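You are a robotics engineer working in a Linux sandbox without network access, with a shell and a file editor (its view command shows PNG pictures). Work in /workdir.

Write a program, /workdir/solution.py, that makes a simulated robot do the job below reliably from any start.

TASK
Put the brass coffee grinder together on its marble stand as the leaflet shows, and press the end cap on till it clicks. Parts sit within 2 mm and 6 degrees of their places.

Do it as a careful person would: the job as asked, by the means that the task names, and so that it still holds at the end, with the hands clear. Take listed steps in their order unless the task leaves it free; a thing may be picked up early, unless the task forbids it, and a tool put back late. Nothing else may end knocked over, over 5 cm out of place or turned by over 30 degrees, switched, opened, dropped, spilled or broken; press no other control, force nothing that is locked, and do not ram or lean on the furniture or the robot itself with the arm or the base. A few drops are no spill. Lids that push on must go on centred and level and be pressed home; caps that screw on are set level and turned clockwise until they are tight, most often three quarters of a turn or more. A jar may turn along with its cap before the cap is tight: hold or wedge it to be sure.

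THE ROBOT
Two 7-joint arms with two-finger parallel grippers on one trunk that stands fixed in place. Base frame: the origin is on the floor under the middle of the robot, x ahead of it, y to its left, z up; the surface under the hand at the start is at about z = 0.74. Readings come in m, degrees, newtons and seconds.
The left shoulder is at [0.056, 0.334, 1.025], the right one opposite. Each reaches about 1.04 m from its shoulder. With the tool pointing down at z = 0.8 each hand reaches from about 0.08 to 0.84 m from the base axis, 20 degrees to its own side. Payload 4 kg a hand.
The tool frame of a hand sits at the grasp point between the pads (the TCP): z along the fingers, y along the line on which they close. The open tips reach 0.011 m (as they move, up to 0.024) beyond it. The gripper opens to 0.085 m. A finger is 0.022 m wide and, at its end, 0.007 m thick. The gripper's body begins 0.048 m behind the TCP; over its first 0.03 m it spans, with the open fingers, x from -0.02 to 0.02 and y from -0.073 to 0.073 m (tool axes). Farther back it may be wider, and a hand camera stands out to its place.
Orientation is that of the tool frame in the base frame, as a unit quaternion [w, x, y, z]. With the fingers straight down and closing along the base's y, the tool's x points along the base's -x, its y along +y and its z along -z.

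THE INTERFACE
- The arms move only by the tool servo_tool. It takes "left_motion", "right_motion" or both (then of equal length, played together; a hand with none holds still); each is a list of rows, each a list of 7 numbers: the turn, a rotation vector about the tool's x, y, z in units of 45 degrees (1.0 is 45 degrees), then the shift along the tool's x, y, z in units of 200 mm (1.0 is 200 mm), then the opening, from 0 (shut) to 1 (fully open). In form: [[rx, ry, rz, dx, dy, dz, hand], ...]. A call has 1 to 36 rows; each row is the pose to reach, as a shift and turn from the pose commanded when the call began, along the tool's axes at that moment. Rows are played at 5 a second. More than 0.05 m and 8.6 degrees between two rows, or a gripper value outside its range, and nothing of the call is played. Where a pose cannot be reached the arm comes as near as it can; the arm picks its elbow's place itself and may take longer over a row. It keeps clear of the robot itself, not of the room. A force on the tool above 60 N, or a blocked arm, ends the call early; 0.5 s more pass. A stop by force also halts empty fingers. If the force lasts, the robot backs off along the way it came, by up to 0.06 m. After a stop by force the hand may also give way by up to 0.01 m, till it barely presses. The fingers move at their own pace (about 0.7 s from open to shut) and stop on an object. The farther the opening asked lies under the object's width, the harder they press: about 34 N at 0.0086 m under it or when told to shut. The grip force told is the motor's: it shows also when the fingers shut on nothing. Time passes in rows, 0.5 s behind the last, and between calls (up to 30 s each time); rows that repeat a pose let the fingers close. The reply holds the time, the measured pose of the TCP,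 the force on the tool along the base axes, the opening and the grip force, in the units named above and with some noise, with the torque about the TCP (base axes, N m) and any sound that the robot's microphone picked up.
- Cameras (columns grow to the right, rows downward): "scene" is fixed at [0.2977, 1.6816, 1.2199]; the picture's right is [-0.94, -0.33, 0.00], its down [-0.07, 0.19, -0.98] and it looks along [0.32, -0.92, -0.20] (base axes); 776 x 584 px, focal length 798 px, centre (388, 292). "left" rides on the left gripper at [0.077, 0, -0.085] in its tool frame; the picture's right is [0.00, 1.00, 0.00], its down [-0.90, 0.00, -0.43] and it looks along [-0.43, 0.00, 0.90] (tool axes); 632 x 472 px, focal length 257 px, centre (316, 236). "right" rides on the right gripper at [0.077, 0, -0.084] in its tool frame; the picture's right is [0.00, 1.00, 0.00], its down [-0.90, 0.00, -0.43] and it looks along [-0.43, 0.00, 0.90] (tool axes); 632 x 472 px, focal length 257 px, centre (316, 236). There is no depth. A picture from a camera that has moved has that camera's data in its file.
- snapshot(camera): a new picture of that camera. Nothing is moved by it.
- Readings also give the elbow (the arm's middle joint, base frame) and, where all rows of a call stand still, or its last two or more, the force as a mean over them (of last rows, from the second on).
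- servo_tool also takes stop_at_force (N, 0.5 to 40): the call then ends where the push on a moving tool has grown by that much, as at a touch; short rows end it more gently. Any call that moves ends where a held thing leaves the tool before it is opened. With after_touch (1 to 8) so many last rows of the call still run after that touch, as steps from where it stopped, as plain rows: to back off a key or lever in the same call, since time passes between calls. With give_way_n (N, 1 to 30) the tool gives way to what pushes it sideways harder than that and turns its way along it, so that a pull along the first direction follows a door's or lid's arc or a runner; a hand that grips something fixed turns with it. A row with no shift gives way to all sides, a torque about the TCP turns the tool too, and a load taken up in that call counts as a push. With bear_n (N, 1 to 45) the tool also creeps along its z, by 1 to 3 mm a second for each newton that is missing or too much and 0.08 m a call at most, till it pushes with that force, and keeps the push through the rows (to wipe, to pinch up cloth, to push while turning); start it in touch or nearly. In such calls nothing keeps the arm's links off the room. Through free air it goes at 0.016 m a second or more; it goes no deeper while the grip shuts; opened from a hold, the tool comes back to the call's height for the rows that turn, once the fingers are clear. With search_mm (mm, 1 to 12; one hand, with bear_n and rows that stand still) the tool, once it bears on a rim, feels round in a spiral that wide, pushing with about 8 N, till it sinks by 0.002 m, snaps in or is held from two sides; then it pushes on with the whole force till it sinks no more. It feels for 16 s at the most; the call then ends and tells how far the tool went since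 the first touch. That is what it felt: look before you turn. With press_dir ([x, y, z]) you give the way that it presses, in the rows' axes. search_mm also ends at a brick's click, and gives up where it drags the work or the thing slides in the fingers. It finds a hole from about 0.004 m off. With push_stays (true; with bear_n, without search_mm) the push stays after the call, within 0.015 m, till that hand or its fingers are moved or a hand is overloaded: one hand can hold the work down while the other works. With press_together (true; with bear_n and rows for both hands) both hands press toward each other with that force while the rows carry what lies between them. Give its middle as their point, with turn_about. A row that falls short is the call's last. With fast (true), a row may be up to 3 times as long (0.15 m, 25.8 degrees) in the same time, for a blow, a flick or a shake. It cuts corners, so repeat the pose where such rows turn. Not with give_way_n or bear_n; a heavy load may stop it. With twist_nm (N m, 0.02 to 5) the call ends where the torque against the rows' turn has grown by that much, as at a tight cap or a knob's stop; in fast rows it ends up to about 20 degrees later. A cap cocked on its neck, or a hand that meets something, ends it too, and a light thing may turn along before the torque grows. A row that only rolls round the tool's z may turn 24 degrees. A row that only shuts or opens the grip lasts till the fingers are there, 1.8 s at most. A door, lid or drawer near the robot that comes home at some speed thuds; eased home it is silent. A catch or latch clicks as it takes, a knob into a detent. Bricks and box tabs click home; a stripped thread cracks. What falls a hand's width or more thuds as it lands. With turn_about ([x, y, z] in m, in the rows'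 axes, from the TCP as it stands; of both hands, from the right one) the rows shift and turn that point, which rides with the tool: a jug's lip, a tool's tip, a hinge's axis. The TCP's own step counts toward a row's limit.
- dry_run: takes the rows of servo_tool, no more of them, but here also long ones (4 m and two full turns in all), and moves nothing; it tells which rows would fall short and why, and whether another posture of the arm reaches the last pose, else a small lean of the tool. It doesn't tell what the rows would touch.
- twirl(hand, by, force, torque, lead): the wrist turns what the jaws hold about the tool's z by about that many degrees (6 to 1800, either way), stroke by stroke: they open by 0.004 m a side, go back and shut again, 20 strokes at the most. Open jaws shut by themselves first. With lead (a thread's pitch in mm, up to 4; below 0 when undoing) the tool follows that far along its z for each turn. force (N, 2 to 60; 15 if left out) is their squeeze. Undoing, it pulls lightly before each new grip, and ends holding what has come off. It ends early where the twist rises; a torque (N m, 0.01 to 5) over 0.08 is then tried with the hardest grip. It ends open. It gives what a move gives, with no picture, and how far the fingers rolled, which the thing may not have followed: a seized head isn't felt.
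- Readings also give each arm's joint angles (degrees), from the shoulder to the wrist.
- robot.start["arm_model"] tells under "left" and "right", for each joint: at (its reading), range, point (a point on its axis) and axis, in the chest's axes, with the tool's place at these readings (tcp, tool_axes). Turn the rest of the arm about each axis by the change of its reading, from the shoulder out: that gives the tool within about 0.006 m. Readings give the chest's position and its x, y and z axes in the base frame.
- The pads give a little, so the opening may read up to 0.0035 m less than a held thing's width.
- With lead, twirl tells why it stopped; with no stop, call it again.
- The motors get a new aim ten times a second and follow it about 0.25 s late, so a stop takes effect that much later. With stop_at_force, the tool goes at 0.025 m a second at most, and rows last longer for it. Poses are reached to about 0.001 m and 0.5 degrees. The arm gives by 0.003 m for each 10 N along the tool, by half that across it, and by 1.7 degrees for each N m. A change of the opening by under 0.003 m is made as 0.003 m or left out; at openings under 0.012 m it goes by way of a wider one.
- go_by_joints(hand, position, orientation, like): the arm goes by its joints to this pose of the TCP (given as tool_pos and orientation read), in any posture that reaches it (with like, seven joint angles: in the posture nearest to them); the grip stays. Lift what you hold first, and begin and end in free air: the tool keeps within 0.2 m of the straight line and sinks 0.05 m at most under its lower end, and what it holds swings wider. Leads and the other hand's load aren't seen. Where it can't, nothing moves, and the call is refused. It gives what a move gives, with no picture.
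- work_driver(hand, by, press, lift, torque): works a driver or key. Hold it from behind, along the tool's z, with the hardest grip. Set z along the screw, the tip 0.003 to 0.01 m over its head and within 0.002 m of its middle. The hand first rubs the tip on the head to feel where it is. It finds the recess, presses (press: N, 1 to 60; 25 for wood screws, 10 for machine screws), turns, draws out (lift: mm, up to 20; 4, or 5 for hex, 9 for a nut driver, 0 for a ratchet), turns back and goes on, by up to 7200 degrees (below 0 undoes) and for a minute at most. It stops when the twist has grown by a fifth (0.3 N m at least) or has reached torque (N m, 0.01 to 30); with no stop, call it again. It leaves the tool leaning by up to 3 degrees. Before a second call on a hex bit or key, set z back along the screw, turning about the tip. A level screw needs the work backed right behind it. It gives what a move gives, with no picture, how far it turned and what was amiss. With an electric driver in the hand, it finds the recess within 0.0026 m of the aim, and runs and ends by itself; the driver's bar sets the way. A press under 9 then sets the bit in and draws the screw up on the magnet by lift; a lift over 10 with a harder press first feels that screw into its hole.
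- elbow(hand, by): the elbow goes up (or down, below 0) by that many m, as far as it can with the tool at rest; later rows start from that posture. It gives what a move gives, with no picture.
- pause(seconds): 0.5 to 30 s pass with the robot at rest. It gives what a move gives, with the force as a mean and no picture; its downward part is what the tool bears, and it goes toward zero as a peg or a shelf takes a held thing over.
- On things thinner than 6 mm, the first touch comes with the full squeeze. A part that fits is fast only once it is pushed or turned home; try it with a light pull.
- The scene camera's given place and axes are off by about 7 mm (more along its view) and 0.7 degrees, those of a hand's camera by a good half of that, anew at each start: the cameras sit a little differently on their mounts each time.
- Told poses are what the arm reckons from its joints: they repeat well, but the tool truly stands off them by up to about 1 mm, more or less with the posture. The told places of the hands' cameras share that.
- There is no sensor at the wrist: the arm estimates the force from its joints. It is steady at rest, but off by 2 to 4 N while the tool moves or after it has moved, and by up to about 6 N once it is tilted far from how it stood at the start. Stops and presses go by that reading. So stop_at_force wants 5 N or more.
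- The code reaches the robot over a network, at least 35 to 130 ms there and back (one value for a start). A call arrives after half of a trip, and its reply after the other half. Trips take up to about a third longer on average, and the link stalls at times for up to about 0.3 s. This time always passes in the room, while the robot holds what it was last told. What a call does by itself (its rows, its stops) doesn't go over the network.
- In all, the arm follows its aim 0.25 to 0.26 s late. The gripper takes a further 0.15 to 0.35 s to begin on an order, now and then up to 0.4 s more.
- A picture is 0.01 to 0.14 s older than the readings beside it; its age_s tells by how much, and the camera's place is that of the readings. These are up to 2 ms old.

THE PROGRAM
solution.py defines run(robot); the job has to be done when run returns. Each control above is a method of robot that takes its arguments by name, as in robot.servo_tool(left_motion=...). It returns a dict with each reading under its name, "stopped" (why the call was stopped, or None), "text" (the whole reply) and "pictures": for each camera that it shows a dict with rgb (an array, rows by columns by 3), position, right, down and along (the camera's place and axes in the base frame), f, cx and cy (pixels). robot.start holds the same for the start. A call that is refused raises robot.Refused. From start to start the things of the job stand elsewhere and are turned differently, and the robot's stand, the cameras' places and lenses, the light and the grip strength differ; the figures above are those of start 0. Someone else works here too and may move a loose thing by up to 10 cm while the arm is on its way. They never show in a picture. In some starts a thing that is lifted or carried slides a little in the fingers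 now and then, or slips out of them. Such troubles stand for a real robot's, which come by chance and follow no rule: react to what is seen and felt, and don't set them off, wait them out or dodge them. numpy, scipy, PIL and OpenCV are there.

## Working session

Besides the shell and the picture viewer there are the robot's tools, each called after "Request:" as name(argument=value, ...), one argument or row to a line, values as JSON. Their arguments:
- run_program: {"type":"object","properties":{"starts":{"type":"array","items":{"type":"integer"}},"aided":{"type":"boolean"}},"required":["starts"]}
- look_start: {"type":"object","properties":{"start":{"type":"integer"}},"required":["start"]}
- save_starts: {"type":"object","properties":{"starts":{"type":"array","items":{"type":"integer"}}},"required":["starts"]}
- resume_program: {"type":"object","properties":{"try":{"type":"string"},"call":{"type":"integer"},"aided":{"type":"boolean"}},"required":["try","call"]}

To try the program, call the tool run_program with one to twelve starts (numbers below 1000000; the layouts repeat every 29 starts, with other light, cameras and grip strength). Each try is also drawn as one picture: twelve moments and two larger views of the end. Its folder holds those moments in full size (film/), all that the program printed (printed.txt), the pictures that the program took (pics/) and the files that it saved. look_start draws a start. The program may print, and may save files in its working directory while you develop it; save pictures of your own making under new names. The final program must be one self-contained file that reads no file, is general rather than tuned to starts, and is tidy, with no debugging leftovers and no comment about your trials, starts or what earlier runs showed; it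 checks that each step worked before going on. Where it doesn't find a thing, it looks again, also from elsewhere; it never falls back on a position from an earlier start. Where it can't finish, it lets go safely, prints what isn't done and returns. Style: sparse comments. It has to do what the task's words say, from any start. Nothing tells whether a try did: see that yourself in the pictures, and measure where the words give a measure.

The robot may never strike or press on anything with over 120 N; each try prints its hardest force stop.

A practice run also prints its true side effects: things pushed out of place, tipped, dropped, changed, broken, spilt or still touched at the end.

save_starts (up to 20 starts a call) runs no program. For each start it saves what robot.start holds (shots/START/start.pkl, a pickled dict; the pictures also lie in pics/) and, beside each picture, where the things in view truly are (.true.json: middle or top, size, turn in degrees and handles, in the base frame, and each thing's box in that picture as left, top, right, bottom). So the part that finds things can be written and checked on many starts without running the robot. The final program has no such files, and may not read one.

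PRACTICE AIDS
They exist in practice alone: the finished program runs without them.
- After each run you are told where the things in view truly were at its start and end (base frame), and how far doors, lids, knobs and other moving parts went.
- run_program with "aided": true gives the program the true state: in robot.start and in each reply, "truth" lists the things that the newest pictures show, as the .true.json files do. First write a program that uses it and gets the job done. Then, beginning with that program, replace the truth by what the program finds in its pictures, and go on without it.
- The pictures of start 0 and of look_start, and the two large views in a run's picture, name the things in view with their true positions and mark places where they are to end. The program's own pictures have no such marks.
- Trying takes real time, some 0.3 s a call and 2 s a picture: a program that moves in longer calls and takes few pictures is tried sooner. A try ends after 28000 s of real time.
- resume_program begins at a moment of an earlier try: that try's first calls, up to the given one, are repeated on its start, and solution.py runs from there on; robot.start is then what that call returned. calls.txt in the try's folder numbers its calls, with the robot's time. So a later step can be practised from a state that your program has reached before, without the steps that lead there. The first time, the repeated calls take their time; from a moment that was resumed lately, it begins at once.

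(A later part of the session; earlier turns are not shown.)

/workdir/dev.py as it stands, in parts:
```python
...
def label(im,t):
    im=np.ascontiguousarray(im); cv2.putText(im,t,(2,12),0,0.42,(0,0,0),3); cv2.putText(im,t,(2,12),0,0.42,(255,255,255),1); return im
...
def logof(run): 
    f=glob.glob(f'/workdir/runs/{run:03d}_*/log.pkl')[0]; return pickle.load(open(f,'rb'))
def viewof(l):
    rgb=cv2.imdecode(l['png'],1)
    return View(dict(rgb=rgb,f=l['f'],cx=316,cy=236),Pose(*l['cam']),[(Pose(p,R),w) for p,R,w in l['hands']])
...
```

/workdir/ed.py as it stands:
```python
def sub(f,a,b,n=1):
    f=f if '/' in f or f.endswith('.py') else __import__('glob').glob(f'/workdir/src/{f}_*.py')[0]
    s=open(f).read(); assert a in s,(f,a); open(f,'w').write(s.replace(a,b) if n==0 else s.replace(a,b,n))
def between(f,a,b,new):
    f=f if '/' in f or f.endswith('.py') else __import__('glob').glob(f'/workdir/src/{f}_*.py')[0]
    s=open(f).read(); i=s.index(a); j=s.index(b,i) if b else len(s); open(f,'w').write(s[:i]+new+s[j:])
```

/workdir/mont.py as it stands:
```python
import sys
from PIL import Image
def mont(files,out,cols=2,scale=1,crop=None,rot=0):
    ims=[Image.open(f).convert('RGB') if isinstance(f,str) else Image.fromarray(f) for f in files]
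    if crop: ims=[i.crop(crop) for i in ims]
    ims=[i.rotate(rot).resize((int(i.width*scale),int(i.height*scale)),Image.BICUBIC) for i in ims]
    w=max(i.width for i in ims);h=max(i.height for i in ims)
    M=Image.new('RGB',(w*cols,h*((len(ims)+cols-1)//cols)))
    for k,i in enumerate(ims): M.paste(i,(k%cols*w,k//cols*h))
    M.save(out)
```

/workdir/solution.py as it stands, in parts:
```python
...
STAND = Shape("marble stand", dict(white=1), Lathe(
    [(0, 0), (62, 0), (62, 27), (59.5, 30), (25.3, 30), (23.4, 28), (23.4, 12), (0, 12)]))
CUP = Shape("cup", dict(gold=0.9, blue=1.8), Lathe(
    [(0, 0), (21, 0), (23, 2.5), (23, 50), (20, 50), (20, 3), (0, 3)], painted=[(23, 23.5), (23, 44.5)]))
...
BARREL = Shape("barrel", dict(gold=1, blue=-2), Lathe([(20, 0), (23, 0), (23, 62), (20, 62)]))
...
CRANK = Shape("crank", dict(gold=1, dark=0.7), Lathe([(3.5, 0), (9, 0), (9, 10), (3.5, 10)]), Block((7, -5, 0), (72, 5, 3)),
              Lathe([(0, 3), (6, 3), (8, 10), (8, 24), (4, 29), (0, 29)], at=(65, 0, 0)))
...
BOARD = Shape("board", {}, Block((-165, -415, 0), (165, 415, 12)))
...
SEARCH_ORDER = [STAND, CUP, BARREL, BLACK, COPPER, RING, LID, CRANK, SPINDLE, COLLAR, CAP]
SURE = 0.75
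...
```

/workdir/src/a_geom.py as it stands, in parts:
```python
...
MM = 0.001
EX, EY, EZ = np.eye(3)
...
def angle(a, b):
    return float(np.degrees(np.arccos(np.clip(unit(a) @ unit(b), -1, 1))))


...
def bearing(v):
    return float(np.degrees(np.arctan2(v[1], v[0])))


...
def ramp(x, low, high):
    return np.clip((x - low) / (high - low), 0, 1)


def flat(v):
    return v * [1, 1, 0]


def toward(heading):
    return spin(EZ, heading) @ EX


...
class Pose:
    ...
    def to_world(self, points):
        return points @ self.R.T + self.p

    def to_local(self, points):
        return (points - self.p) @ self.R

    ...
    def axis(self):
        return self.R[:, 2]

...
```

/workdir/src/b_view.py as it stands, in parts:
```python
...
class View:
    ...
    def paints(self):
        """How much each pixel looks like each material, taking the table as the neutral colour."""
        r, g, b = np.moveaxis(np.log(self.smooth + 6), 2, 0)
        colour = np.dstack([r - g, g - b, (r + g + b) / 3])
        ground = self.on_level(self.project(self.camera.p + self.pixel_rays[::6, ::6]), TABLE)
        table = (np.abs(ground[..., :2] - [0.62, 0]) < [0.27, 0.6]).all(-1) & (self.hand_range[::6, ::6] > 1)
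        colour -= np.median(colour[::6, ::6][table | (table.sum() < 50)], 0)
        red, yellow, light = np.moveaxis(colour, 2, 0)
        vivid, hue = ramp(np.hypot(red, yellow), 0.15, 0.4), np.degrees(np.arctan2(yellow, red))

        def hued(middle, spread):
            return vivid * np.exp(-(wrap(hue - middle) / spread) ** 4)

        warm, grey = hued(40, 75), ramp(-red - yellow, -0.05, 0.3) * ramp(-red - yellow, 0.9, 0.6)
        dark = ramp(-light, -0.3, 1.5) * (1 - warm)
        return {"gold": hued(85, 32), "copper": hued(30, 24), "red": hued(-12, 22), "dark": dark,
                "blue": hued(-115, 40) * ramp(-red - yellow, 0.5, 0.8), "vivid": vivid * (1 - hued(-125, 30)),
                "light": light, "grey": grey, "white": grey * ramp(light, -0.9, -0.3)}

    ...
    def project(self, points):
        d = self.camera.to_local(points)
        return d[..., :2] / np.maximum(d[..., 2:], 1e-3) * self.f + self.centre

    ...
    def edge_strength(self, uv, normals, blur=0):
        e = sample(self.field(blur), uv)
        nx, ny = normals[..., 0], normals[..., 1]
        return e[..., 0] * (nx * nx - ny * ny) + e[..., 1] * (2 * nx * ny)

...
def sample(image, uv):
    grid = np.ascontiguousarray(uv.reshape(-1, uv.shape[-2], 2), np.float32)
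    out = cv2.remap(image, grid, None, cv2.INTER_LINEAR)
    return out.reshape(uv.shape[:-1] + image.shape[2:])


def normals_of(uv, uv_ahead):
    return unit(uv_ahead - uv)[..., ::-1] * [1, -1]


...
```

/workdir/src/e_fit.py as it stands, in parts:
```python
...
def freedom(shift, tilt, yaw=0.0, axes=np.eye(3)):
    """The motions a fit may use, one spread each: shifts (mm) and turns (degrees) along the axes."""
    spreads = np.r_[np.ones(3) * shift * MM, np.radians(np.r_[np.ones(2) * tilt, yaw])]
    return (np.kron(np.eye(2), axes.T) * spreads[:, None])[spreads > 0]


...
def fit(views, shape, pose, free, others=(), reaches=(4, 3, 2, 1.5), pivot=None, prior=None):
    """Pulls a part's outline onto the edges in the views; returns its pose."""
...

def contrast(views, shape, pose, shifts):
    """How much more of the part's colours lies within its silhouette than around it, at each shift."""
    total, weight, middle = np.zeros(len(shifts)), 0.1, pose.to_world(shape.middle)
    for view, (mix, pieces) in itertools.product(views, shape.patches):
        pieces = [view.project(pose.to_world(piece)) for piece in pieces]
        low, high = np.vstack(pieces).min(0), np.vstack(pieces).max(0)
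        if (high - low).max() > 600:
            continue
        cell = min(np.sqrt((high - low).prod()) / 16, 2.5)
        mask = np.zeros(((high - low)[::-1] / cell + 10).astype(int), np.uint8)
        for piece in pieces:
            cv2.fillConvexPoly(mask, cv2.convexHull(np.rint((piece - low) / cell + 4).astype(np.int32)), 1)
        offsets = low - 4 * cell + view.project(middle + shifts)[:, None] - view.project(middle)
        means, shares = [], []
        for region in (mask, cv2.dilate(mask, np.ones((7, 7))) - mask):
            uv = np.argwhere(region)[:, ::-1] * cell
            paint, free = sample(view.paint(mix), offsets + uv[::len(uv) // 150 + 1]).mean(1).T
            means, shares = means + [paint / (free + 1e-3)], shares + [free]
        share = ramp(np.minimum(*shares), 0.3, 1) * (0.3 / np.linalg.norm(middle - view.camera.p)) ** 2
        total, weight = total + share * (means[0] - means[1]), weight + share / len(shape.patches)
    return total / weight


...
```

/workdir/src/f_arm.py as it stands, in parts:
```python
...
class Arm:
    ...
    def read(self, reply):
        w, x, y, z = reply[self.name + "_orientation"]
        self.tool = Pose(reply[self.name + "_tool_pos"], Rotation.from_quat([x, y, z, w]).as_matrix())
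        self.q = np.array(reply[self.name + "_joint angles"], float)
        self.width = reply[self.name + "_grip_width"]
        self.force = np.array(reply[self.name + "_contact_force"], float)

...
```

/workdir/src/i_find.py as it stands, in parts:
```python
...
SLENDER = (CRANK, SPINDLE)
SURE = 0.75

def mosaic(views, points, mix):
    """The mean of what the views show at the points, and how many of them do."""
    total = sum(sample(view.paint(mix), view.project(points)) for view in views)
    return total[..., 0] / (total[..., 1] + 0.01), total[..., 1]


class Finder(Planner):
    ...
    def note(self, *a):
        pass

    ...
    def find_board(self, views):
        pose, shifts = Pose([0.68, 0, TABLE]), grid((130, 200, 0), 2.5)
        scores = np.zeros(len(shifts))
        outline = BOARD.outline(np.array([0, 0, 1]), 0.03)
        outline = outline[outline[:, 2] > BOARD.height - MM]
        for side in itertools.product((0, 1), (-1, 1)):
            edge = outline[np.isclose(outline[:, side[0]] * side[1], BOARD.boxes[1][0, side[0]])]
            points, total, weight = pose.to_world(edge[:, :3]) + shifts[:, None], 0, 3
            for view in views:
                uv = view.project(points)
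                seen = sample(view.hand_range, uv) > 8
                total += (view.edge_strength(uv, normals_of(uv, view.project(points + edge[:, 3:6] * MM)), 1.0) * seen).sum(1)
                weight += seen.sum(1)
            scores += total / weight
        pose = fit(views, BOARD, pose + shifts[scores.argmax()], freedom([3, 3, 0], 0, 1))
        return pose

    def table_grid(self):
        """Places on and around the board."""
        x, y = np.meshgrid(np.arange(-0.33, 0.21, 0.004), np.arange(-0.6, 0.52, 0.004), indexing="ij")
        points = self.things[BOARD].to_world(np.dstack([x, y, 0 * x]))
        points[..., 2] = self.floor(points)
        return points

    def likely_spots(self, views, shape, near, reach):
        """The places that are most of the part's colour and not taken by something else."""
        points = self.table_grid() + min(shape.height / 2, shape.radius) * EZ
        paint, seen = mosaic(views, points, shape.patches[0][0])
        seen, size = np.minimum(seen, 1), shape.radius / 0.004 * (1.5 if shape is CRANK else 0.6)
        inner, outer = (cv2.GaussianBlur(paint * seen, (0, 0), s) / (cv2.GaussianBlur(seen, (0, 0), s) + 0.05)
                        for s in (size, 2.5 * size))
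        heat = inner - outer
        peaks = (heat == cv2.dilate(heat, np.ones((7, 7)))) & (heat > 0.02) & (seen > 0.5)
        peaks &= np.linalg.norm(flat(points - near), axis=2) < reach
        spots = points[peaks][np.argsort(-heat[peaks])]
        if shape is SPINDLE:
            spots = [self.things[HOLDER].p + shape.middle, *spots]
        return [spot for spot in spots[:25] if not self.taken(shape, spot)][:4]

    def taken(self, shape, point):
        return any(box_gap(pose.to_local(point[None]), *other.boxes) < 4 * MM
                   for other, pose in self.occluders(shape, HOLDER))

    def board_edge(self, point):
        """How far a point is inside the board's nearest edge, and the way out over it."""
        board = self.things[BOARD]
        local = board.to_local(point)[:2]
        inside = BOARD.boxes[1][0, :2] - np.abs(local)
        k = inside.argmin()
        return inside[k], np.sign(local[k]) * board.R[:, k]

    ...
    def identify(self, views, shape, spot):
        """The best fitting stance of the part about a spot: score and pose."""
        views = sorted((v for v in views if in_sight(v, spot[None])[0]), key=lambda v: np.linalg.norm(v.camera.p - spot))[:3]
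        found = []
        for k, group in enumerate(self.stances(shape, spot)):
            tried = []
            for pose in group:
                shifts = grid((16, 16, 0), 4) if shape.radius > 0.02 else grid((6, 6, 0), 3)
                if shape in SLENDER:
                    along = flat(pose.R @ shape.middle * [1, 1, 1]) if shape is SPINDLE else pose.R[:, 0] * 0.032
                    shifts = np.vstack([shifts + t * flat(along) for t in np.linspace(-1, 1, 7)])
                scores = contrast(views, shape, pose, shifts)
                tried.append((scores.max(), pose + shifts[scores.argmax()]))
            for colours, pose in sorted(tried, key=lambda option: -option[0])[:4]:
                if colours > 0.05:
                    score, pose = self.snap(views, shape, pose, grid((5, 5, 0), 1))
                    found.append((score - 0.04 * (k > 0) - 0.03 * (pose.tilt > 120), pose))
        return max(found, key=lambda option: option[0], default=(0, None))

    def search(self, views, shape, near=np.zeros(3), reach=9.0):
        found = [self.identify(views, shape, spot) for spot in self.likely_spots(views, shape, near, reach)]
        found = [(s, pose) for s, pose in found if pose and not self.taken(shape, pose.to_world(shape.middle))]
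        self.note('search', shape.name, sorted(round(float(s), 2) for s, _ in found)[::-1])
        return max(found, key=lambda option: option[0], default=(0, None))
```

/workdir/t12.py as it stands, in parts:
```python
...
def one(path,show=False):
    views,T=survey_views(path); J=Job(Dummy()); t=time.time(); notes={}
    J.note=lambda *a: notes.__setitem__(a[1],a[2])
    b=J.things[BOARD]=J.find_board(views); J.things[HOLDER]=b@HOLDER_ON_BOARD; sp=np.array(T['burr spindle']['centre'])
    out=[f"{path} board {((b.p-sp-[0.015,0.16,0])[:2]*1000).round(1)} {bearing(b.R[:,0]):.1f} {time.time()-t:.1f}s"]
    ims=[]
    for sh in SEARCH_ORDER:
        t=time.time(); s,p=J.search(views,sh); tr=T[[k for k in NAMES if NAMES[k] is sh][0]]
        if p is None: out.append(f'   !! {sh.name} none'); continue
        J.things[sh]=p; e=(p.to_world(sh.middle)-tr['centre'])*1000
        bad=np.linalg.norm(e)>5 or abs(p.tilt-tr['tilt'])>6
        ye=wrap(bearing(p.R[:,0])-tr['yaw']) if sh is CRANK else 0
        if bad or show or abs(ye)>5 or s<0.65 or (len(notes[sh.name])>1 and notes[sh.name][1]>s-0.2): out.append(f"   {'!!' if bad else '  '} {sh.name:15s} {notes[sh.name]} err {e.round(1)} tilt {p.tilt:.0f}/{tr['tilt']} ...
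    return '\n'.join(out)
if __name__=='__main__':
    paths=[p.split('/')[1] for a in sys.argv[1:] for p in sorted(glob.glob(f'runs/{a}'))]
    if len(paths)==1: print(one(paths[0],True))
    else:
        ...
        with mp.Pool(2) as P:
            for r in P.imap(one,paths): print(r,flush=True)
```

View /tmp/a.png

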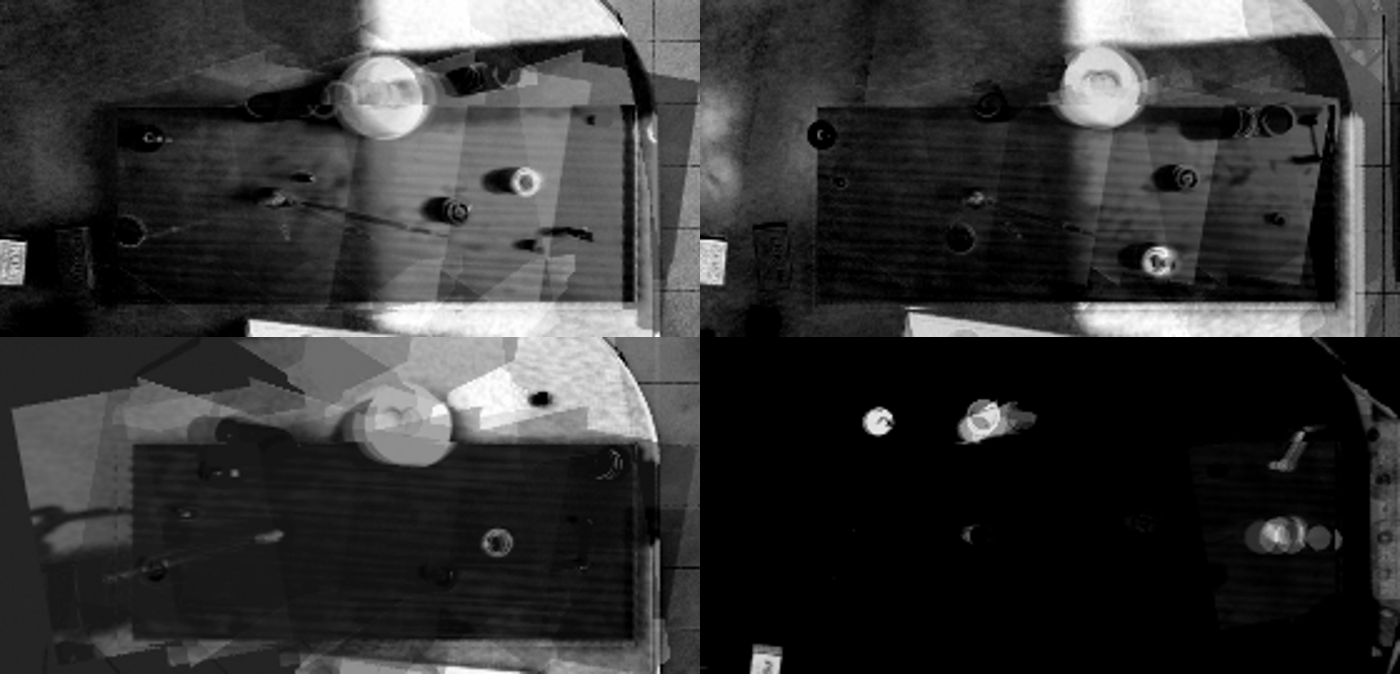

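```bash
cd /workdir && python - <<'E'
from ed import *
between('e','def contrast','    """How much more','''def sweep(views, points, tangents, shifts, blur):
    """Like slide, for a figure that looks the same from anywhere and shifts of any length."""
    points, total, weight = points + shifts[..., None, :], 0, 3
    for view in views:
        uv = view.project(points)
        seen = sample(view.hand_range, uv) > 8
        normals = normals_of(uv, view.project(points + tangents * MM))
        total, weight = total + (view.edge_strength(uv, normals, blur) * seen).sum(-1), weight + seen.sum(-1)
    return total / weight


def contrast(views, shape, pose, shifts):
''')
between('i','        scores = np.zeros(len(shifts))','    def table_grid','''        outline = BOARD.outline(EZ, 0.03)
        outline, scores = outline[outline[:, 2] > BOARD.height - MM], 0
        for k, sign in itertools.product((0, 1), (-1, 1)):
            edge = outline[np.isclose(outline[:, k] * sign, BOARD.boxes[1][0, k])]
            scores += sweep(views, pose.to_world(edge[:, :3]), edge[:, 3:6], shifts, 1.0)
        return fit(views, BOARD, pose + shifts[scores.argmax()], freedom([3, 3, 0], 0, 1))

''')
between('i','        points = self.table_grid() +','        peaks &=','''        points = self.table_grid() + min(shape.height / 2, shape.radius) * EZ
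        paint, seen = mosaic(views, points, shape.patches[0][0])
        seen, size = np.minimum(seen, 1), shape.radius / 0.004 * (1.2 if shape is CRANK else 0.6)
        inner, outer = (cv2.GaussianBlur(paint * seen, (0, 0), s) / (cv2.GaussianBlur(seen, (0, 0), s) + 0.05)
                        for s in (size, 2.5 * size))
        heat = inner - outer
        if shape is STAND:
            around = toward(np.arange(0, 360, 20))
            rims = np.vstack([around * 0.061, around * 0.0245]) + 0.015 * EZ
            heat = 0.2 * heat + sweep(views, rims, np.cross(EZ, flat(rims)) * 20, points, 2.0)
        peaks = (heat == cv2.dilate(heat, np.ones((9, 9)))) & (heat > 0.02) & (seen > 0.5)
''')
sub('i','if not self.taken(shape, spot)][:4]','if not self.taken(shape, spot)][:10]')
sub('i','spots[:25]','spots[:40]')
between('i','        found = [self.identify',None,'''        found = []
        for spot in self.likely_spots(views, shape, near, reach):
            score, pose = self.identify(views, shape, spot)
            if pose and not self.taken(shape, pose.to_world(shape.middle)):
                found.append((score, pose))
            if found and max(s for s, _ in found) > SURE + 0.3 * (len(found) < 3):
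                break
        self.note('search', shape.name, [(round(float(s), 2), p.to_world(shape.middle)) for s, p in found])
        return max(found, key=lambda option: option[0], default=(0, None))
''')
sub('i','SURE = 0.75','SURE = 0.65')
sub('b','ramp(-red - yellow, -0.05, 0.3)','ramp(-red - yellow, -0.05, 0.35)')
s=open('t12.py').read()
i=s.index("        if bad or show"); j=s.index("    return '\\n'")
s=s[:i]+'''        wrong=max([x for x,q in notes[sh.name] if np.linalg.norm(q-tr['centre'])>0.02]+[0]); stat[sh.name]=(s,wrong,time.time()-t) if not bad else None
        if sh in (BARREL,CUP) and p.tilt>60 and p.axis@J.board_edge(p.p)[1]<0: bad=True
        if bad or show or abs(ye)>5 or s<0.6 or wrong>s-0.15: out.append(f"   {'!!' if bad else '  '} {sh.name:15s} {[x for x,q in notes[sh.name]]} err {e.round(1)} tilt {p.tilt:.0f}/{tr['tilt']} yaw {ye:.0f} {time.time()-t:.1f}s")
'''+s[j:]
s=s.replace("return '\\n'.join(out)","return '\\n'.join(out) if len(out)>1 or np.abs((b.p-sp-[0.015,0.16,0])[:2]).max()>0.0025 else '',stat").replace("notes={}","notes={}; stat={}")
s=s.replace("print(one(paths[0],True))","print(one(paths[0],True)[0])").replace("            for r in P.imap(one,paths): print(r,flush=True)","""            S=[]
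            for r,st in P.imap(one,paths):
                S.append(st)
                if r: print(r,flush=True)
        for sh in SEARCH_ORDER:
            a=np.array([s[sh.name] for s in S if s.get(sh.name)]); print(f'{sh.name:15s} n {len(a)} true min {a[:,0].min():.2f} med {np.median(a[:,0]):.2f} wrong max {a[:,1].max():.2f} t {a[:,2].mean():.1f}')""")
s=s.replace("glob.glob(f'runs/{a}'))]","glob.glob(f'runs/{a}')) if 'start80' not in p or len(sys.argv[1])>10]")
open('t12.py','w').write(s)
E
export OMP_NUM_THREADS=1; time python t12.py '01[34]_*'
```

```text
multiprocessing.pool.RemoteTraceback: 
"""
Traceback (most recent call last):
  File "/workdir/t12.py", line 19, in one
    t=time.time(); s,p=J.search(views,sh); tr=T[[k for k in NAMES if NAMES[k] is sh][0]]
                       ~~~~~~~~^^^^^^^^^^
  File "/workdir/src/i_find.py", line 126, in search
    for spot in self.likely_spots(views, shape, near, reach):
                ~~~~~~~~~~~~~~~~~^^^^^^^^^^^^^^^^^^^^^^^^^^^
  File "/workdir/src/i_find.py", line 53, in likely_spots
    heat = 0.2 * heat + sweep(views, rims, np.cross(EZ, flat(rims)) * 20, points, 2.0)
                        ~~~~~^^^^^^^^^^^^^^^^^^^^^^^^^^^^^^^^^^^^^^^^^^^^^^^^^^^^^^^^^
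  File "/workdir/src/e_fit.py", line 115, in sweep
    seen = sample(view.hand_range, uv) > 8
           ~~~~~~^^^^^^^^^^^^^^^^^^^^^
  File "/workdir/src/b_view.py", line 114, in sample
    out = cv2.remap(image, grid, None, cv2.INTER_LINEAR)
cv2.error: OpenCV(4.12.0) /io/opencv/modules/imgproc/src/imgwarp.cpp:1713: error: (-215:Assertion failed) dst.cols < SHRT_MAX && dst.rows < SHRT_MAX && src.cols < SHRT_MAX && src.rows < SHRT_MAX in function 'remap'

"""

The above exception was the direct cause of the following exception:

Traceback (most recent call last):
  File "/workdir/t12.py", line 35, in <module>
    for r,st in P.imap(one,paths):
                ~~~~~~^^^^^^^^^^^
cv2.error: OpenCV(4.12.0) /io/opencv/modules/imgproc/src/imgwarp.cpp:1713: error: (-215:Assertion failed) dst.cols < SHRT_MAX && dst.rows < SHRT_MAX && src.cols < SHRT_MAX && src.rows < SHRT_MAX in function 'remap'


real	0m3.583s
user	0m5.946s
sys	0m0.649s
```

```bash
cd /workdir && python - <<'E'
from ed import *
between('b','def sample','def normals_of','''def sample(image, uv):
    grid = np.ascontiguousarray(uv.reshape(len(uv) if uv.ndim > 2 else 1, -1, 2), np.float32)
    return cv2.remap(image, grid, None, cv2.INTER_LINEAR).reshape(uv.shape[:-1] + image.shape[2:])


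''')
E
export OMP_NUM_THREADS=1; time python t12.py '01[34]_*'
```

```text
013_start58 board [-1.1 -3.4] -0.2 1.3s
      spindle         [0.67, 0.67, 0.35] err [ 0.   0.5 -1. ] tilt 0/0 yaw 0 1.7s
013_start60 board [-0.1 -2.9] -0.1 1.5s
013_start62 board [0.5 0.5] 0.0 1.3s
   !! cup             [0.73, 0.46, 0.55] err [ -70.8 -677.5  -16. ] tilt 90/0 yaw 0 0.6s
   !! barrel          [0.41, 0.55, 0.36, 0.19, 0.2, 0.19, 0.29, 0.23] err [ 425.9 -140.4   -0.2] tilt 88/90 yaw 0 2.3s
014_start76 board [-0.7 -3.1] -0.2 1.2s
marble stand    n 23 true min 0.82 med 0.98 wrong max 0.18 t 2.5
cup             n 22 true min 1.10 med 1.20 wrong max 0.72 t 0.6
barrel          n 22 true min 0.88 med 1.01 wrong max 0.69 t 0.5
black bearing   n 23 true min 0.69 med 0.85 wrong max 0.49 t 1.2
copper bearing  n 23 true min 0.76 med 0.94 wrong max 0.36 t 0.8
burr ring       n 23 true min 0.70 med 0.78 wrong max 0.52 t 0.7
lid             n 23 true min 0.83 med 0.95 wrong max 0.60 t 0.8
crank           n 23 true min 0.74 med 0.90 wrong max 0.62 t 4.2
spindle         n 23 true min 0.67 med 0.80 wrong max 0.67 t 1.4
red collar      n 23 true min 0.94 med 1.08 wrong max 0.34 t 0.2
end cap         n 23 true min 0.72 med 0.93 wrong max 0.51 t 0.4
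real	3m0.132s
user	5m32.681s
sys	0m7.514s
```

```bash
cd /workdir && grep -v "^\[.*bear" runs/012_start20/printed.txt | cut -c1-190 | sed -n '/===== copper/,$p' | head -90
```

```text
(no output)
```

```bash
cd /workdir && python - <<'E'
exec(open('/workdir/dev.py').read())
log=logof(12); last=None
for l in log:
    if 'compare' in l['tag']:
        S=np.array(l['things']['marble stand'][0]); c=l['cam'][0]-S; h=l['held'][0]
        key=(h[1],l['arm'])
        if key not in (last or {}): print(l['n'],h[1],'holder',h[0],'cam',l['arm'],'dist %.0f bearing %.0f z %.0f'%(np.hypot(*c[:2])*1000,bearing(c),c[2]*1000),'lean %.0f'%angle(l['hands'][l['arm']=='right'][1][:,2],-EZ))
        last=(last or set())|{key}
E
```

```text
18 cup holder left cam left dist 107 bearing 91 z 112 lean 30
19 cup holder left cam right dist 468 bearing -110 z 390 lean 0
50 black bearing holder right cam right dist 115 bearing -44 z 132 lean 31
51 black bearing holder right cam left dist 216 bearing 60 z 140 lean 35
82 spindle holder right cam right dist 120 bearing -89 z 135 lean 61
83 spindle holder right cam left dist 164 bearing 45 z 167 lean 25
116 burr ring holder left cam left dist 121 bearing 61 z 101 lean 47
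117 burr ring holder left cam right dist 199 bearing -45 z 187 lean 25
147 barrel holder right cam right dist 117 bearing -74 z 122 lean 61
148 barrel holder right cam left dist 179 bearing 60 z 157 lean 35
178 copper bearing holder left cam left dist 114 bearing 61 z 271 lean 31
179 copper bearing holder left cam right dist 179 bearing -75 z 270 lean 35
213 lid holder right cam right dist 95 bearing -59 z 302 lean 14
214 lid holder right cam left dist 216 bearing 75 z 284 lean 35
254 red collar holder left cam left dist 116 bearing 60 z 268 lean 32
255 red collar holder left cam right dist 216 bearing -60 z 285 lean 35
285 crank holder left cam left dist 110 bearing 75 z 269 lean 31
286 crank holder left cam right dist 216 bearing -60 z 285 lean 35
314 end cap holder right cam right dist 74 bearing -42 z 329 lean 4
315 end cap holder right cam left dist 577 bearing 107 z 387 lean 0
```

```bash
cd /workdir && grep -v "\] bear " runs/012_start20/printed.txt | cut -c1-150 | sed -n '/===== copper/,$p' | grep -v released | head -70
```

```text
[159 195s] ===== copper bearing
[159 195s] plan copper bearing left True 30.000000000198483 [ -4.28  68.04 -25.    40.43  -7.2   70.85 -92.84]
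[178 216s]   cmp guide [571.55 -58.87 958.05] held-guide [0.48 0.55 7.52] axis [0.14 0.78] scores 0.57 0.45
[179 216s]   cmp guide [570.9  -53.75 957.91] held-guide [1.08 1.48 6.42] axis [-0.77 -1.17] scores 0.42 0.42
[179 216s] align [ 0.91  1.26 -0.03] 0.7193323690530533
[182 218s]   cmp guide [570.99 -60.04 957.11] held-guide [0.1  1.13 8.07] axis [0.36 0.75] scores 0.59 0.44
[183 218s]   cmp guide [570.91 -53.68 957.96] held-guide [-0.14  0.79  6.33] axis [-0.34 -0.83] scores 0.43 0.37
[183 218s] align [-0.07  0.85  0.2 ] 0.29168077833875605
[186 219s]   cmp guide [571.37 -58.87 958.03] held-guide [ 0.08 -0.97  7.35] axis [0.8  1.11] scores 0.58 0.44
[187 219s]   cmp guide [570.9  -53.72 957.93] held-guide [ 0.54 -0.11  6.28] axis [0.58 0.05] scores 0.42 0.39
[187 219s] align [ 0.43 -0.4  -0.19] 0.8701400533100441
[189 227s] left 0.6649337057963748 [-0.3  1.2 -2.6]
[194 230s] ===== lid
[194 230s] plan lid right True 15.000000000427665 [-30.18  44.45 -25.    87.44   4.43  57.7  -66.82]
[213 251s]   cmp guide [570.58 -54.78 958.92] held-guide [ 1.41 -3.19  6.03] axis [-0.33  0.21] scores 0.30 0.55
[214 251s]   cmp guide [571.66 -60.31 958.02] held-guide [ 0.86 -2.44  9.2 ] axis [ 0.44 -0.84] scores 0.51 0.49
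[214 251s] align [ 1.19 -2.84  0.61] 0.28200455924269885
[217 252s]   cmp guide [572.46 -58.   957.96] held-guide [-1.17  2.82  7.11] axis [-0.33  0.16] scores 0.32 0.55
[218 252s]   cmp guide [571.7  -60.34 958.03] held-guide [-0.08  1.    8.95] axis [ 0.23 -0.56] scores 0.51 0.44
[218 252s] align [-0.77  2.2   1.03] 0.19473611131759638
[221 254s]   cmp guide [570.33 -54.99 958.92] held-guide [ 0.86 -2.25  4.7 ] axis [-0.16  0.72] scores 0.28 0.55
[222 254s]   cmp guide [571.88 -59.62 958.04] held-guide [ 0.5  -1.75  8.01] axis [0.39 0.1 ] scores 0.51 0.45
[222 254s] align [ 0.72 -2.03 -0.64] 0.40451548887103306
[225 255s]   cmp guide [572.46 -57.79 957.99] held-guide [-1.6   2.93  6.39] axis [-0.28  0.08] scores 0.28 0.55
[226 255s]   cmp guide [571.66 -60.32 958.02] held-guide [-0.46  1.04  8.46] axis [ 0.54 -1.17] scores 0.51 0.46
[226 255s] align [-1.18  2.29  0.43] 0.37173936492533116
[230 264s] left 0.7293261528369026 [-0.2  0.8  0.7]
[235 267s] ===== red collar
[235 267s] plan red collar left True 30.000000000198483 [ -9.93  59.57 -25.    61.04  -1.88  81.32 -51.48]
[254 288s]   cmp guide [571.63 -59.46 957.85] held-guide [0.6  1.44 6.57] axis [-0.22  0.49] scores 0.47 0.56
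[255 288s]   cmp guide [572.36 -57.65 958.14] held-guide [0.45 1.25 6.19] axis [-0.2   0.44] scores 0.35 0.40
[255 288s] align [ 0.51  1.29 -0.62] 0.5351739843030782
[258 290s]   cmp guide [571.61 -59.48 957.94] held-guide [-0.02  0.07  6.94] axis [ 0.01 -0.09] scores 0.48 0.59
[259 290s]   cmp guide [572.38 -57.51 958.21] held-guide [-0.25 -0.25  6.55] axis [0.34 0.41] scores 0.37 0.44
[259 290s] align [-0.17 -0.17 -0.25] 0.34578009083695127
[261 295s] left 0.6766282308163564 [ 1.   1.6 -0.7]
[266 298s] ===== crank
[266 298s] plan crank left True 30.000000000198483 [ 32.34  41.88 -25.   106.42  58.27  57.81  38.86]
[285 328s]   cmp guide [572.01 -58.72 957.99] held-guide [-0.03  1.53  7.92] axis [-0.56 -0.31] scores 0.43 0.47
[286 328s]   cmp guide [571.64 -56.12 958.09] held-guide [-0.46 -0.17  4.21] axis [-0.15  0.79] scores 0.34 0.38
[286 328s] align [-0.29  0.66 -0.93] 0.4927450062603382
[289 329s]   cmp guide [571.82 -58.7  958.  ] held-guide [0.55 0.98 8.59] axis [ 0.16 -0.58] scores 0.41 0.47
[290 329s]   cmp guide [572.86 -57.94 958.88] held-guide [ 0.06 -0.48  4.54] axis [0.71 0.85] scores 0.33 0.39
[290 329s] align [ 0.29  0.16 -0.44] 0.5035084229048034
[292 334s] left 0.6164214042066826 [ 0.8  0.9 -0.9]
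[297 337s] ===== end cap
[297 337s] plan end cap right True 0.00011459665254114654 [-16.06  60.89 -25.    47.49  22.45  75.22 -47.73]
[314 362s]   cmp guide [573.41 -58.71 958.78] held-guide [-0.6   1.58  5.76] axis [0.6  0.01] scores 0.26 0.40
[315 362s]   cmp guide [566.93 -62.58 956.4 ] held-guide [-3.11  4.2   9.09] axis [0.26 0.33] scores 0.00 0.00
[315 362s] align [-0.6   1.58 -1.24] 0.5997782953470486
[317 363s]   cmp guide [572.66 -58.37 957.21] held-guide [ 0.05 -1.05  8.51] axis [-0.02 -0.27] scores 0.35 0.38
[318 363s]   cmp guide [566.93 -62.58 956.4 ] held-guide [-2.44  1.46 11.31] axis [ 0.08 -0.37] scores 0.00 0.00
[318 363s] align [ 0.05 -1.05  1.51] 0.2749642508128434
[320 365s]   cmp guide [573.31 -58.5  958.81] held-guide [-0.54  0.4   5.81] axis [ 0.31 -0.44] scores 0.25 0.38
[321 365s]   cmp guide [566.93 -62.58 956.4 ] held-guide [-3.36  3.26  9.35] axis [ 0.02 -0.17] scores 0.00 0.00
[321 365s] align [-0.54  0.4  -1.19] 0.5355234927014617
[322 368s] cap touch 0.005219355757533455 [-1.5  1.   5.4]
[323 370s]   reply servo_tool None [("right joints allow a turn about the tool's z of", [130.0, -280.0]), ('heard', 'snap')]
[323 370s] height [ 1.21  0.97 -3.42]
[324 372s] height [ 2.34  1.57 -6.82]
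[325 374s] height [ 2.79  2.14 -7.22]
cpu 23.01242097
```

```bash
cd /workdir && grep released runs/012_start20/printed.txt | sed -E "s/.*released (.*) expected (.*) truth.*'centre': (\[[^]]*\]), 'size.*'tilt': ([0-9]+), 'foot_top_z': (\[[^]]*\]).*stand (.*)/\1 \3 tilt \4 \5 stand \6/" && python - <<'E'
exec(open('/workdir/dev.py').read())
log=logof(12); ims=[]
print([(l['n'],l['arm']) for l in log if l['n']>280])
for l in log:
    if l['n'] in (286,290,296,297,328,329,330,321,320) or 'let_go' in l['tag'] and l['n']>290:
        v=viewof(l); S=np.array(l['things']['marble stand'][0]); uv=v.project(S+[0,-0.02,0.195]).astype(int); r=int(0.06*257/np.linalg.norm(v.camera.p-S-0.195*EZ))
        lo=np.maximum(uv-r,0); ims.append(label(cv2.resize(v.rgb[lo[1]:lo[1]+2*r,lo[0]:lo[0]+2*r],(450,450),interpolation=cv2.INTER_CUBIC),f"{l['n']} {l['arm']}"))
print({k:(t['centre'],t['tilt'],t['yaw']) for k,t in log[-1]['truth'].items()})
mont(ims,'/tmp/a.png',4)
E
```

```text
cup [0.572, -0.058, 0.789] tilt 0 [0.764, 0.814] stand [0.572, -0.058, 0.767]
black bearing [0.571, -0.058, 0.816] tilt 0 [0.808, 0.824] stand [0.572, -0.058, 0.767]
spindle [0.572, -0.058, 0.884] tilt 0 [0.81, 0.958] stand [0.572, -0.058, 0.767]
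burr ring [0.572, -0.058, 0.832] tilt 0 [0.82, 0.844] stand [0.572, -0.058, 0.767]
barrel [0.573, -0.059, 0.869] tilt 0 [0.838, 0.9] stand [0.572, -0.058, 0.767]
copper bearing [0.572, -0.057, 0.902] tilt 0 [0.894, 0.91] stand [0.572, -0.058, 0.767]
lid [0.573, -0.058, 0.916] tilt 0 [0.906, 0.927] stand [0.572, -0.058, 0.767]
red collar [0.573, -0.057, 0.931] tilt 0 [0.927, 0.935] stand [0.572, -0.058, 0.767]
crank [0.572, -0.091, 0.948] tilt 5 [0.93, 0.966] stand [0.572, -0.058, 0.767]
end cap [0.574, -0.058, 0.958] tilt 1 [0.949, 0.967] stand [0.572, -0.058, 0.767]
[(285, 'left'), (286, 'right'), (289, 'left'), (290, 'right'), (296, 'left'), (297, 'right'), (300, 'right'), (305, 'right'), (311, 'right'), (314, 'right'), (315, 'left'), (317, 'right'), (318, 'left'), (320, 'right'), (321, 'left'), (328, 'right'), (329, 'left')]Traceback (most recent call last):
  File "<stdin>", line 7, in <module>
cv2.error: OpenCV(4.12.0) /io/opencv/modules/imgproc/src/resize.cpp:4208: error: (-215:Assertion failed) !ssize.empty() in function 'resize'
```

View /tmp/a.png

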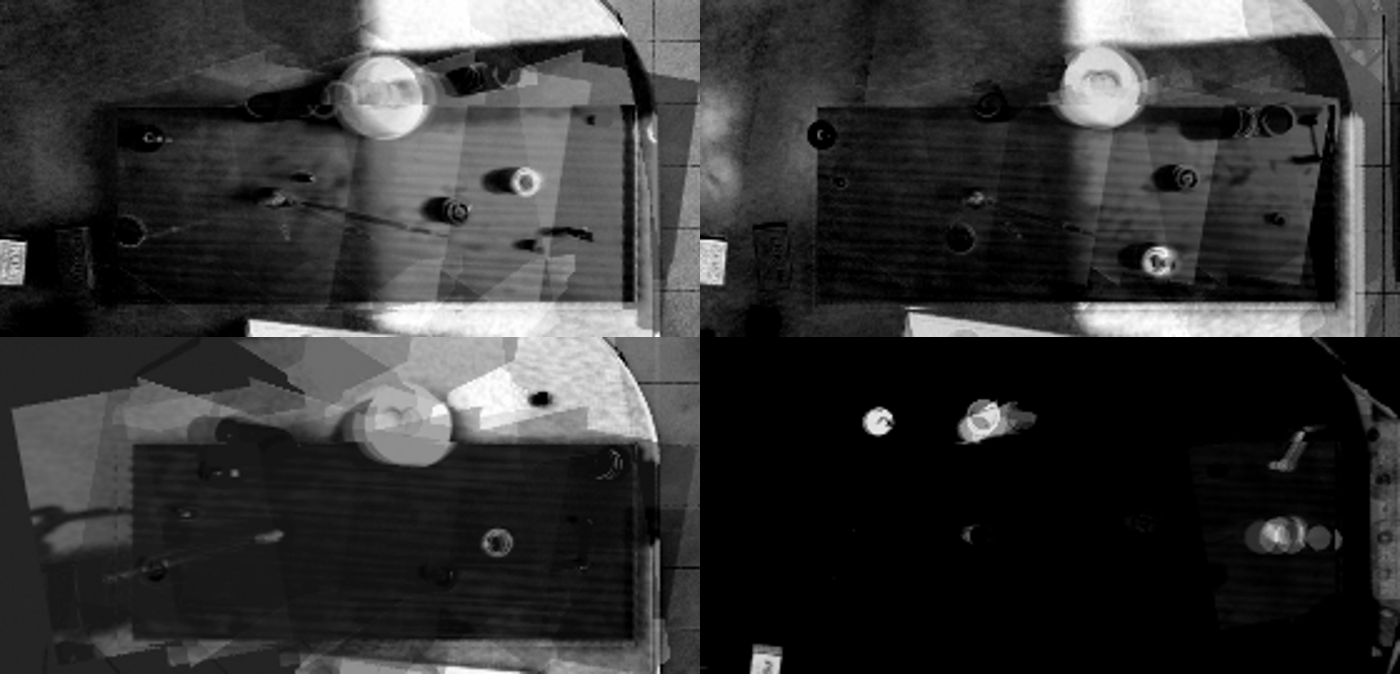

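```bash
cd /workdir && cat >> dev.py <<'E'
def crop(v,point,r,size=450,gamma=0.7):
    u,w=v.project(np.array(point)); k=size/(2*r*257/v.camera.to_local(np.array(point))[2])
    im=cv2.warpAffine(v.rgb,np.array([[k,0,size/2-k*u],[0,k,size/2-k*w]]),(size,size),flags=cv2.INTER_CUBIC)
    return (255*(im/255)**gamma).astype(np.uint8)
E
python - <<'E'
exec(open('/workdir/dev.py').read())
log=logof(12); ims=[]
for l in log:
    if l['n'] in (289,290,296,297,311,328):
        v=viewof(l); S=np.array(l['things']['marble stand'][0]); ims.append(label(crop(v,S+[0,-0.01,0.195],0.04,520),f"{l['n']} {l['arm']}"))
print({k:(t['centre'],t['tilt'],t['yaw']) for k,t in log[-2]['truth'].items()})
mont(ims,'/tmp/a.png',3)
E
```

```text
{'marble stand': ([0.572, -0.058, 0.767], 0, -64.0), 'grinder cup': ([0.573, -0.058, 0.789], 0, 128.0), 'black bearing': ([0.572, -0.058, 0.816], 0, 150.0), 'burr spindle': ([0.573, -0.058, 0.884], 1, -89.0), 'burr ring': ([0.573, -0.059, 0.832], 0, 126.0), 'grinder barrel': ([0.573, -0.059, 0.869], 0, -36.0), 'copper bearing': ([0.574, -0.058, 0.902], 0, 20.0), 'domed lid': ([0.575, -0.058, 0.916], 0, -47.0), 'red collar': ([0.574, -0.058, 0.931], 0, -96.0), 'grinder crank': ([0.574, -0.091, 0.948], 6, -89.0), 'end cap': ([0.574, -0.058, 0.958], 1, -72.0), 'grinder board': ([0.685, -0.075, 0.753], 0, -90.0), 'grinder leaflet': ([0.989, -0.044, 0.873], 0, -86.0)}
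```

View /tmp/a.png

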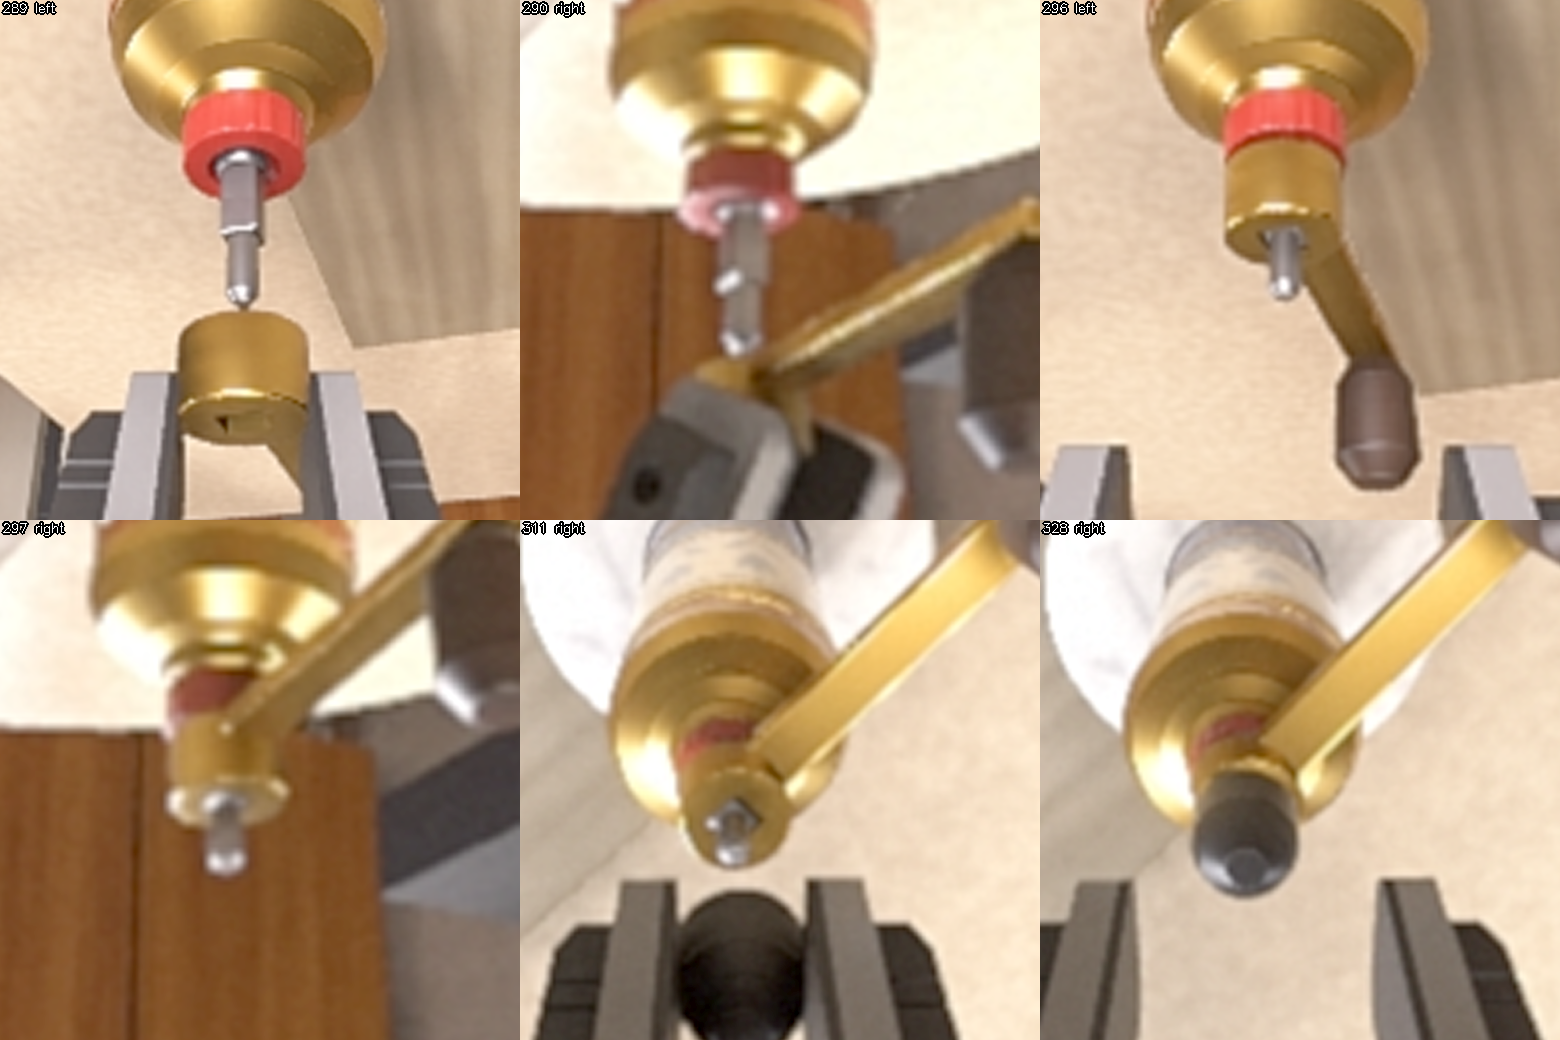

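```bash
cd /workdir && grep -E "\] (bear|left|height|cap touch) " runs/012_start20/printed.txt | sed -E 's/left_[a-z_ ]*: [^|]*\|//g; s/chest[^|]*\|//g; s/right_(joint|elbow|orient)[^|]*\|//g' | cut -c1-420
```

```text
[26 57s] left 0.6882418244168955 [ 0.9  0.6 -1.8]
[57 88s] left 0.673279153003771 [-2.7  0.1  1. ]
[90 118s] left 7.370570580197335 [1.2 0.9 0.8]
[91 120s] bear 15 clock: 120.5 |          right_tool_pos: [0.5722, -0.0654, 0.8996] |  right_contact_force: [-1.2, -1.8, 15.0] | right_mean force: [-0.75, -1.43, 12.36] | right_wrist_torque: [-0.24, 0.2, 0.16] | right_grip_width: 0.0075 | right_gripper_force: 31.2 |   right joints allow a turn about the tool's z of: [130.0, -320.0] |  chest axes: [[1.0, 0.0, 0.0003], [0.0, 1.0, 0.0], [-0.0003, 0.0, 1.0]]
[91 120s] height [0.53 0.38 5.9 ]
[92 123s] bear 30 clock: 122.7 |          right_tool_pos: [0.5721, -0.0651, 0.8937] |  right_contact_force: [-2.5, -4.6, 29.8] | right_mean force: [-1.98, -4.02, 25.28] | right_wrist_torque: [-0.04, 0.36, 0.02] | right_grip_width: 0.0075 | right_gripper_force: 30.4 |   right joints allow a turn about the tool's z of: [130.0, -310.0] |  chest axes: [[1.0, 0.0, 0.0006], [0.0, 1.0, 0.0], [-0.0006, 0.0, 1.0]]
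[92 123s] height [0.91 1.37 0.07]
[123 158s] left 0.4217003864774119 [ 0.4  2.  -3.2]
[154 191s] left 0.5708965061124724 [ 1.2 -0.3  0.4]
[189 227s] left 0.6649337057963748 [-0.3  1.2 -2.6]
[230 264s] left 0.7293261528369026 [-0.2  0.8  0.7]
[261 295s] left 0.6766282308163564 [ 1.   1.6 -0.7]
[292 334s] left 0.6164214042066826 [ 0.8  0.9 -0.9]
[322 368s] cap touch 0.005219355757533455 [-1.5  1.   5.4]
[323 370s] bear 15 clock: 370.1 |          right_tool_pos: [0.5754, -0.0587, 0.9745] |  right_contact_force: [-3.4, 0.0, 14.7] | right_mean force: [-2.97, 0.4, 12.84] | right_wrist_torque: [0.06, -0.31, 0.04] | right_grip_width: 0.0157 | right_gripper_force: 30.3 |   right joints allow a turn about the tool's z of: [130.0, -280.0] |   heard: snap
[323 370s] height [ 1.21  0.97 -3.42]
[324 372s] bear 30 clock: 372.2 |          right_tool_pos: [0.5762, -0.0581, 0.9711] |  right_contact_force: [-2.9, 1.2, 29.3] | right_mean force: [-3.03, 0.49, 26.84] | right_wrist_torque: [-0.28, 0.01, 0.05] | right_grip_width: 0.0157 | right_gripper_force: 31.0 |   right joints allow a turn about the tool's z of: [130.0, -280.0] |  chest axes: [[1.0, 0.0, 0.0006], [0.0, 1.0, 0.0], [-0.0006, 0.0, 1.0]]
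[324 372s] height [ 2.34  1.57 -6.82]
[325 374s] bear 45 clock: 374.4 |          right_tool_pos: [0.5765, -0.0576, 0.9707] |  right_contact_force: [-4.3, -0.4, 44.5] | right_mean force: [-4.31, -0.58, 42.55] | right_wrist_torque: [-0.42, 0.16, -0.01] | right_grip_width: 0.0157 | right_gripper_force: 30.2 |   right joints allow a turn about the tool's z of: [130.0, -280.0] |  chest axes: [[1.0, 0.0, 0.0009], [0.0, 1.0, 0.0], [-0.0009, 0.0, 1.0]]
[325 374s] height [ 2.79  2.14 -7.22]
```

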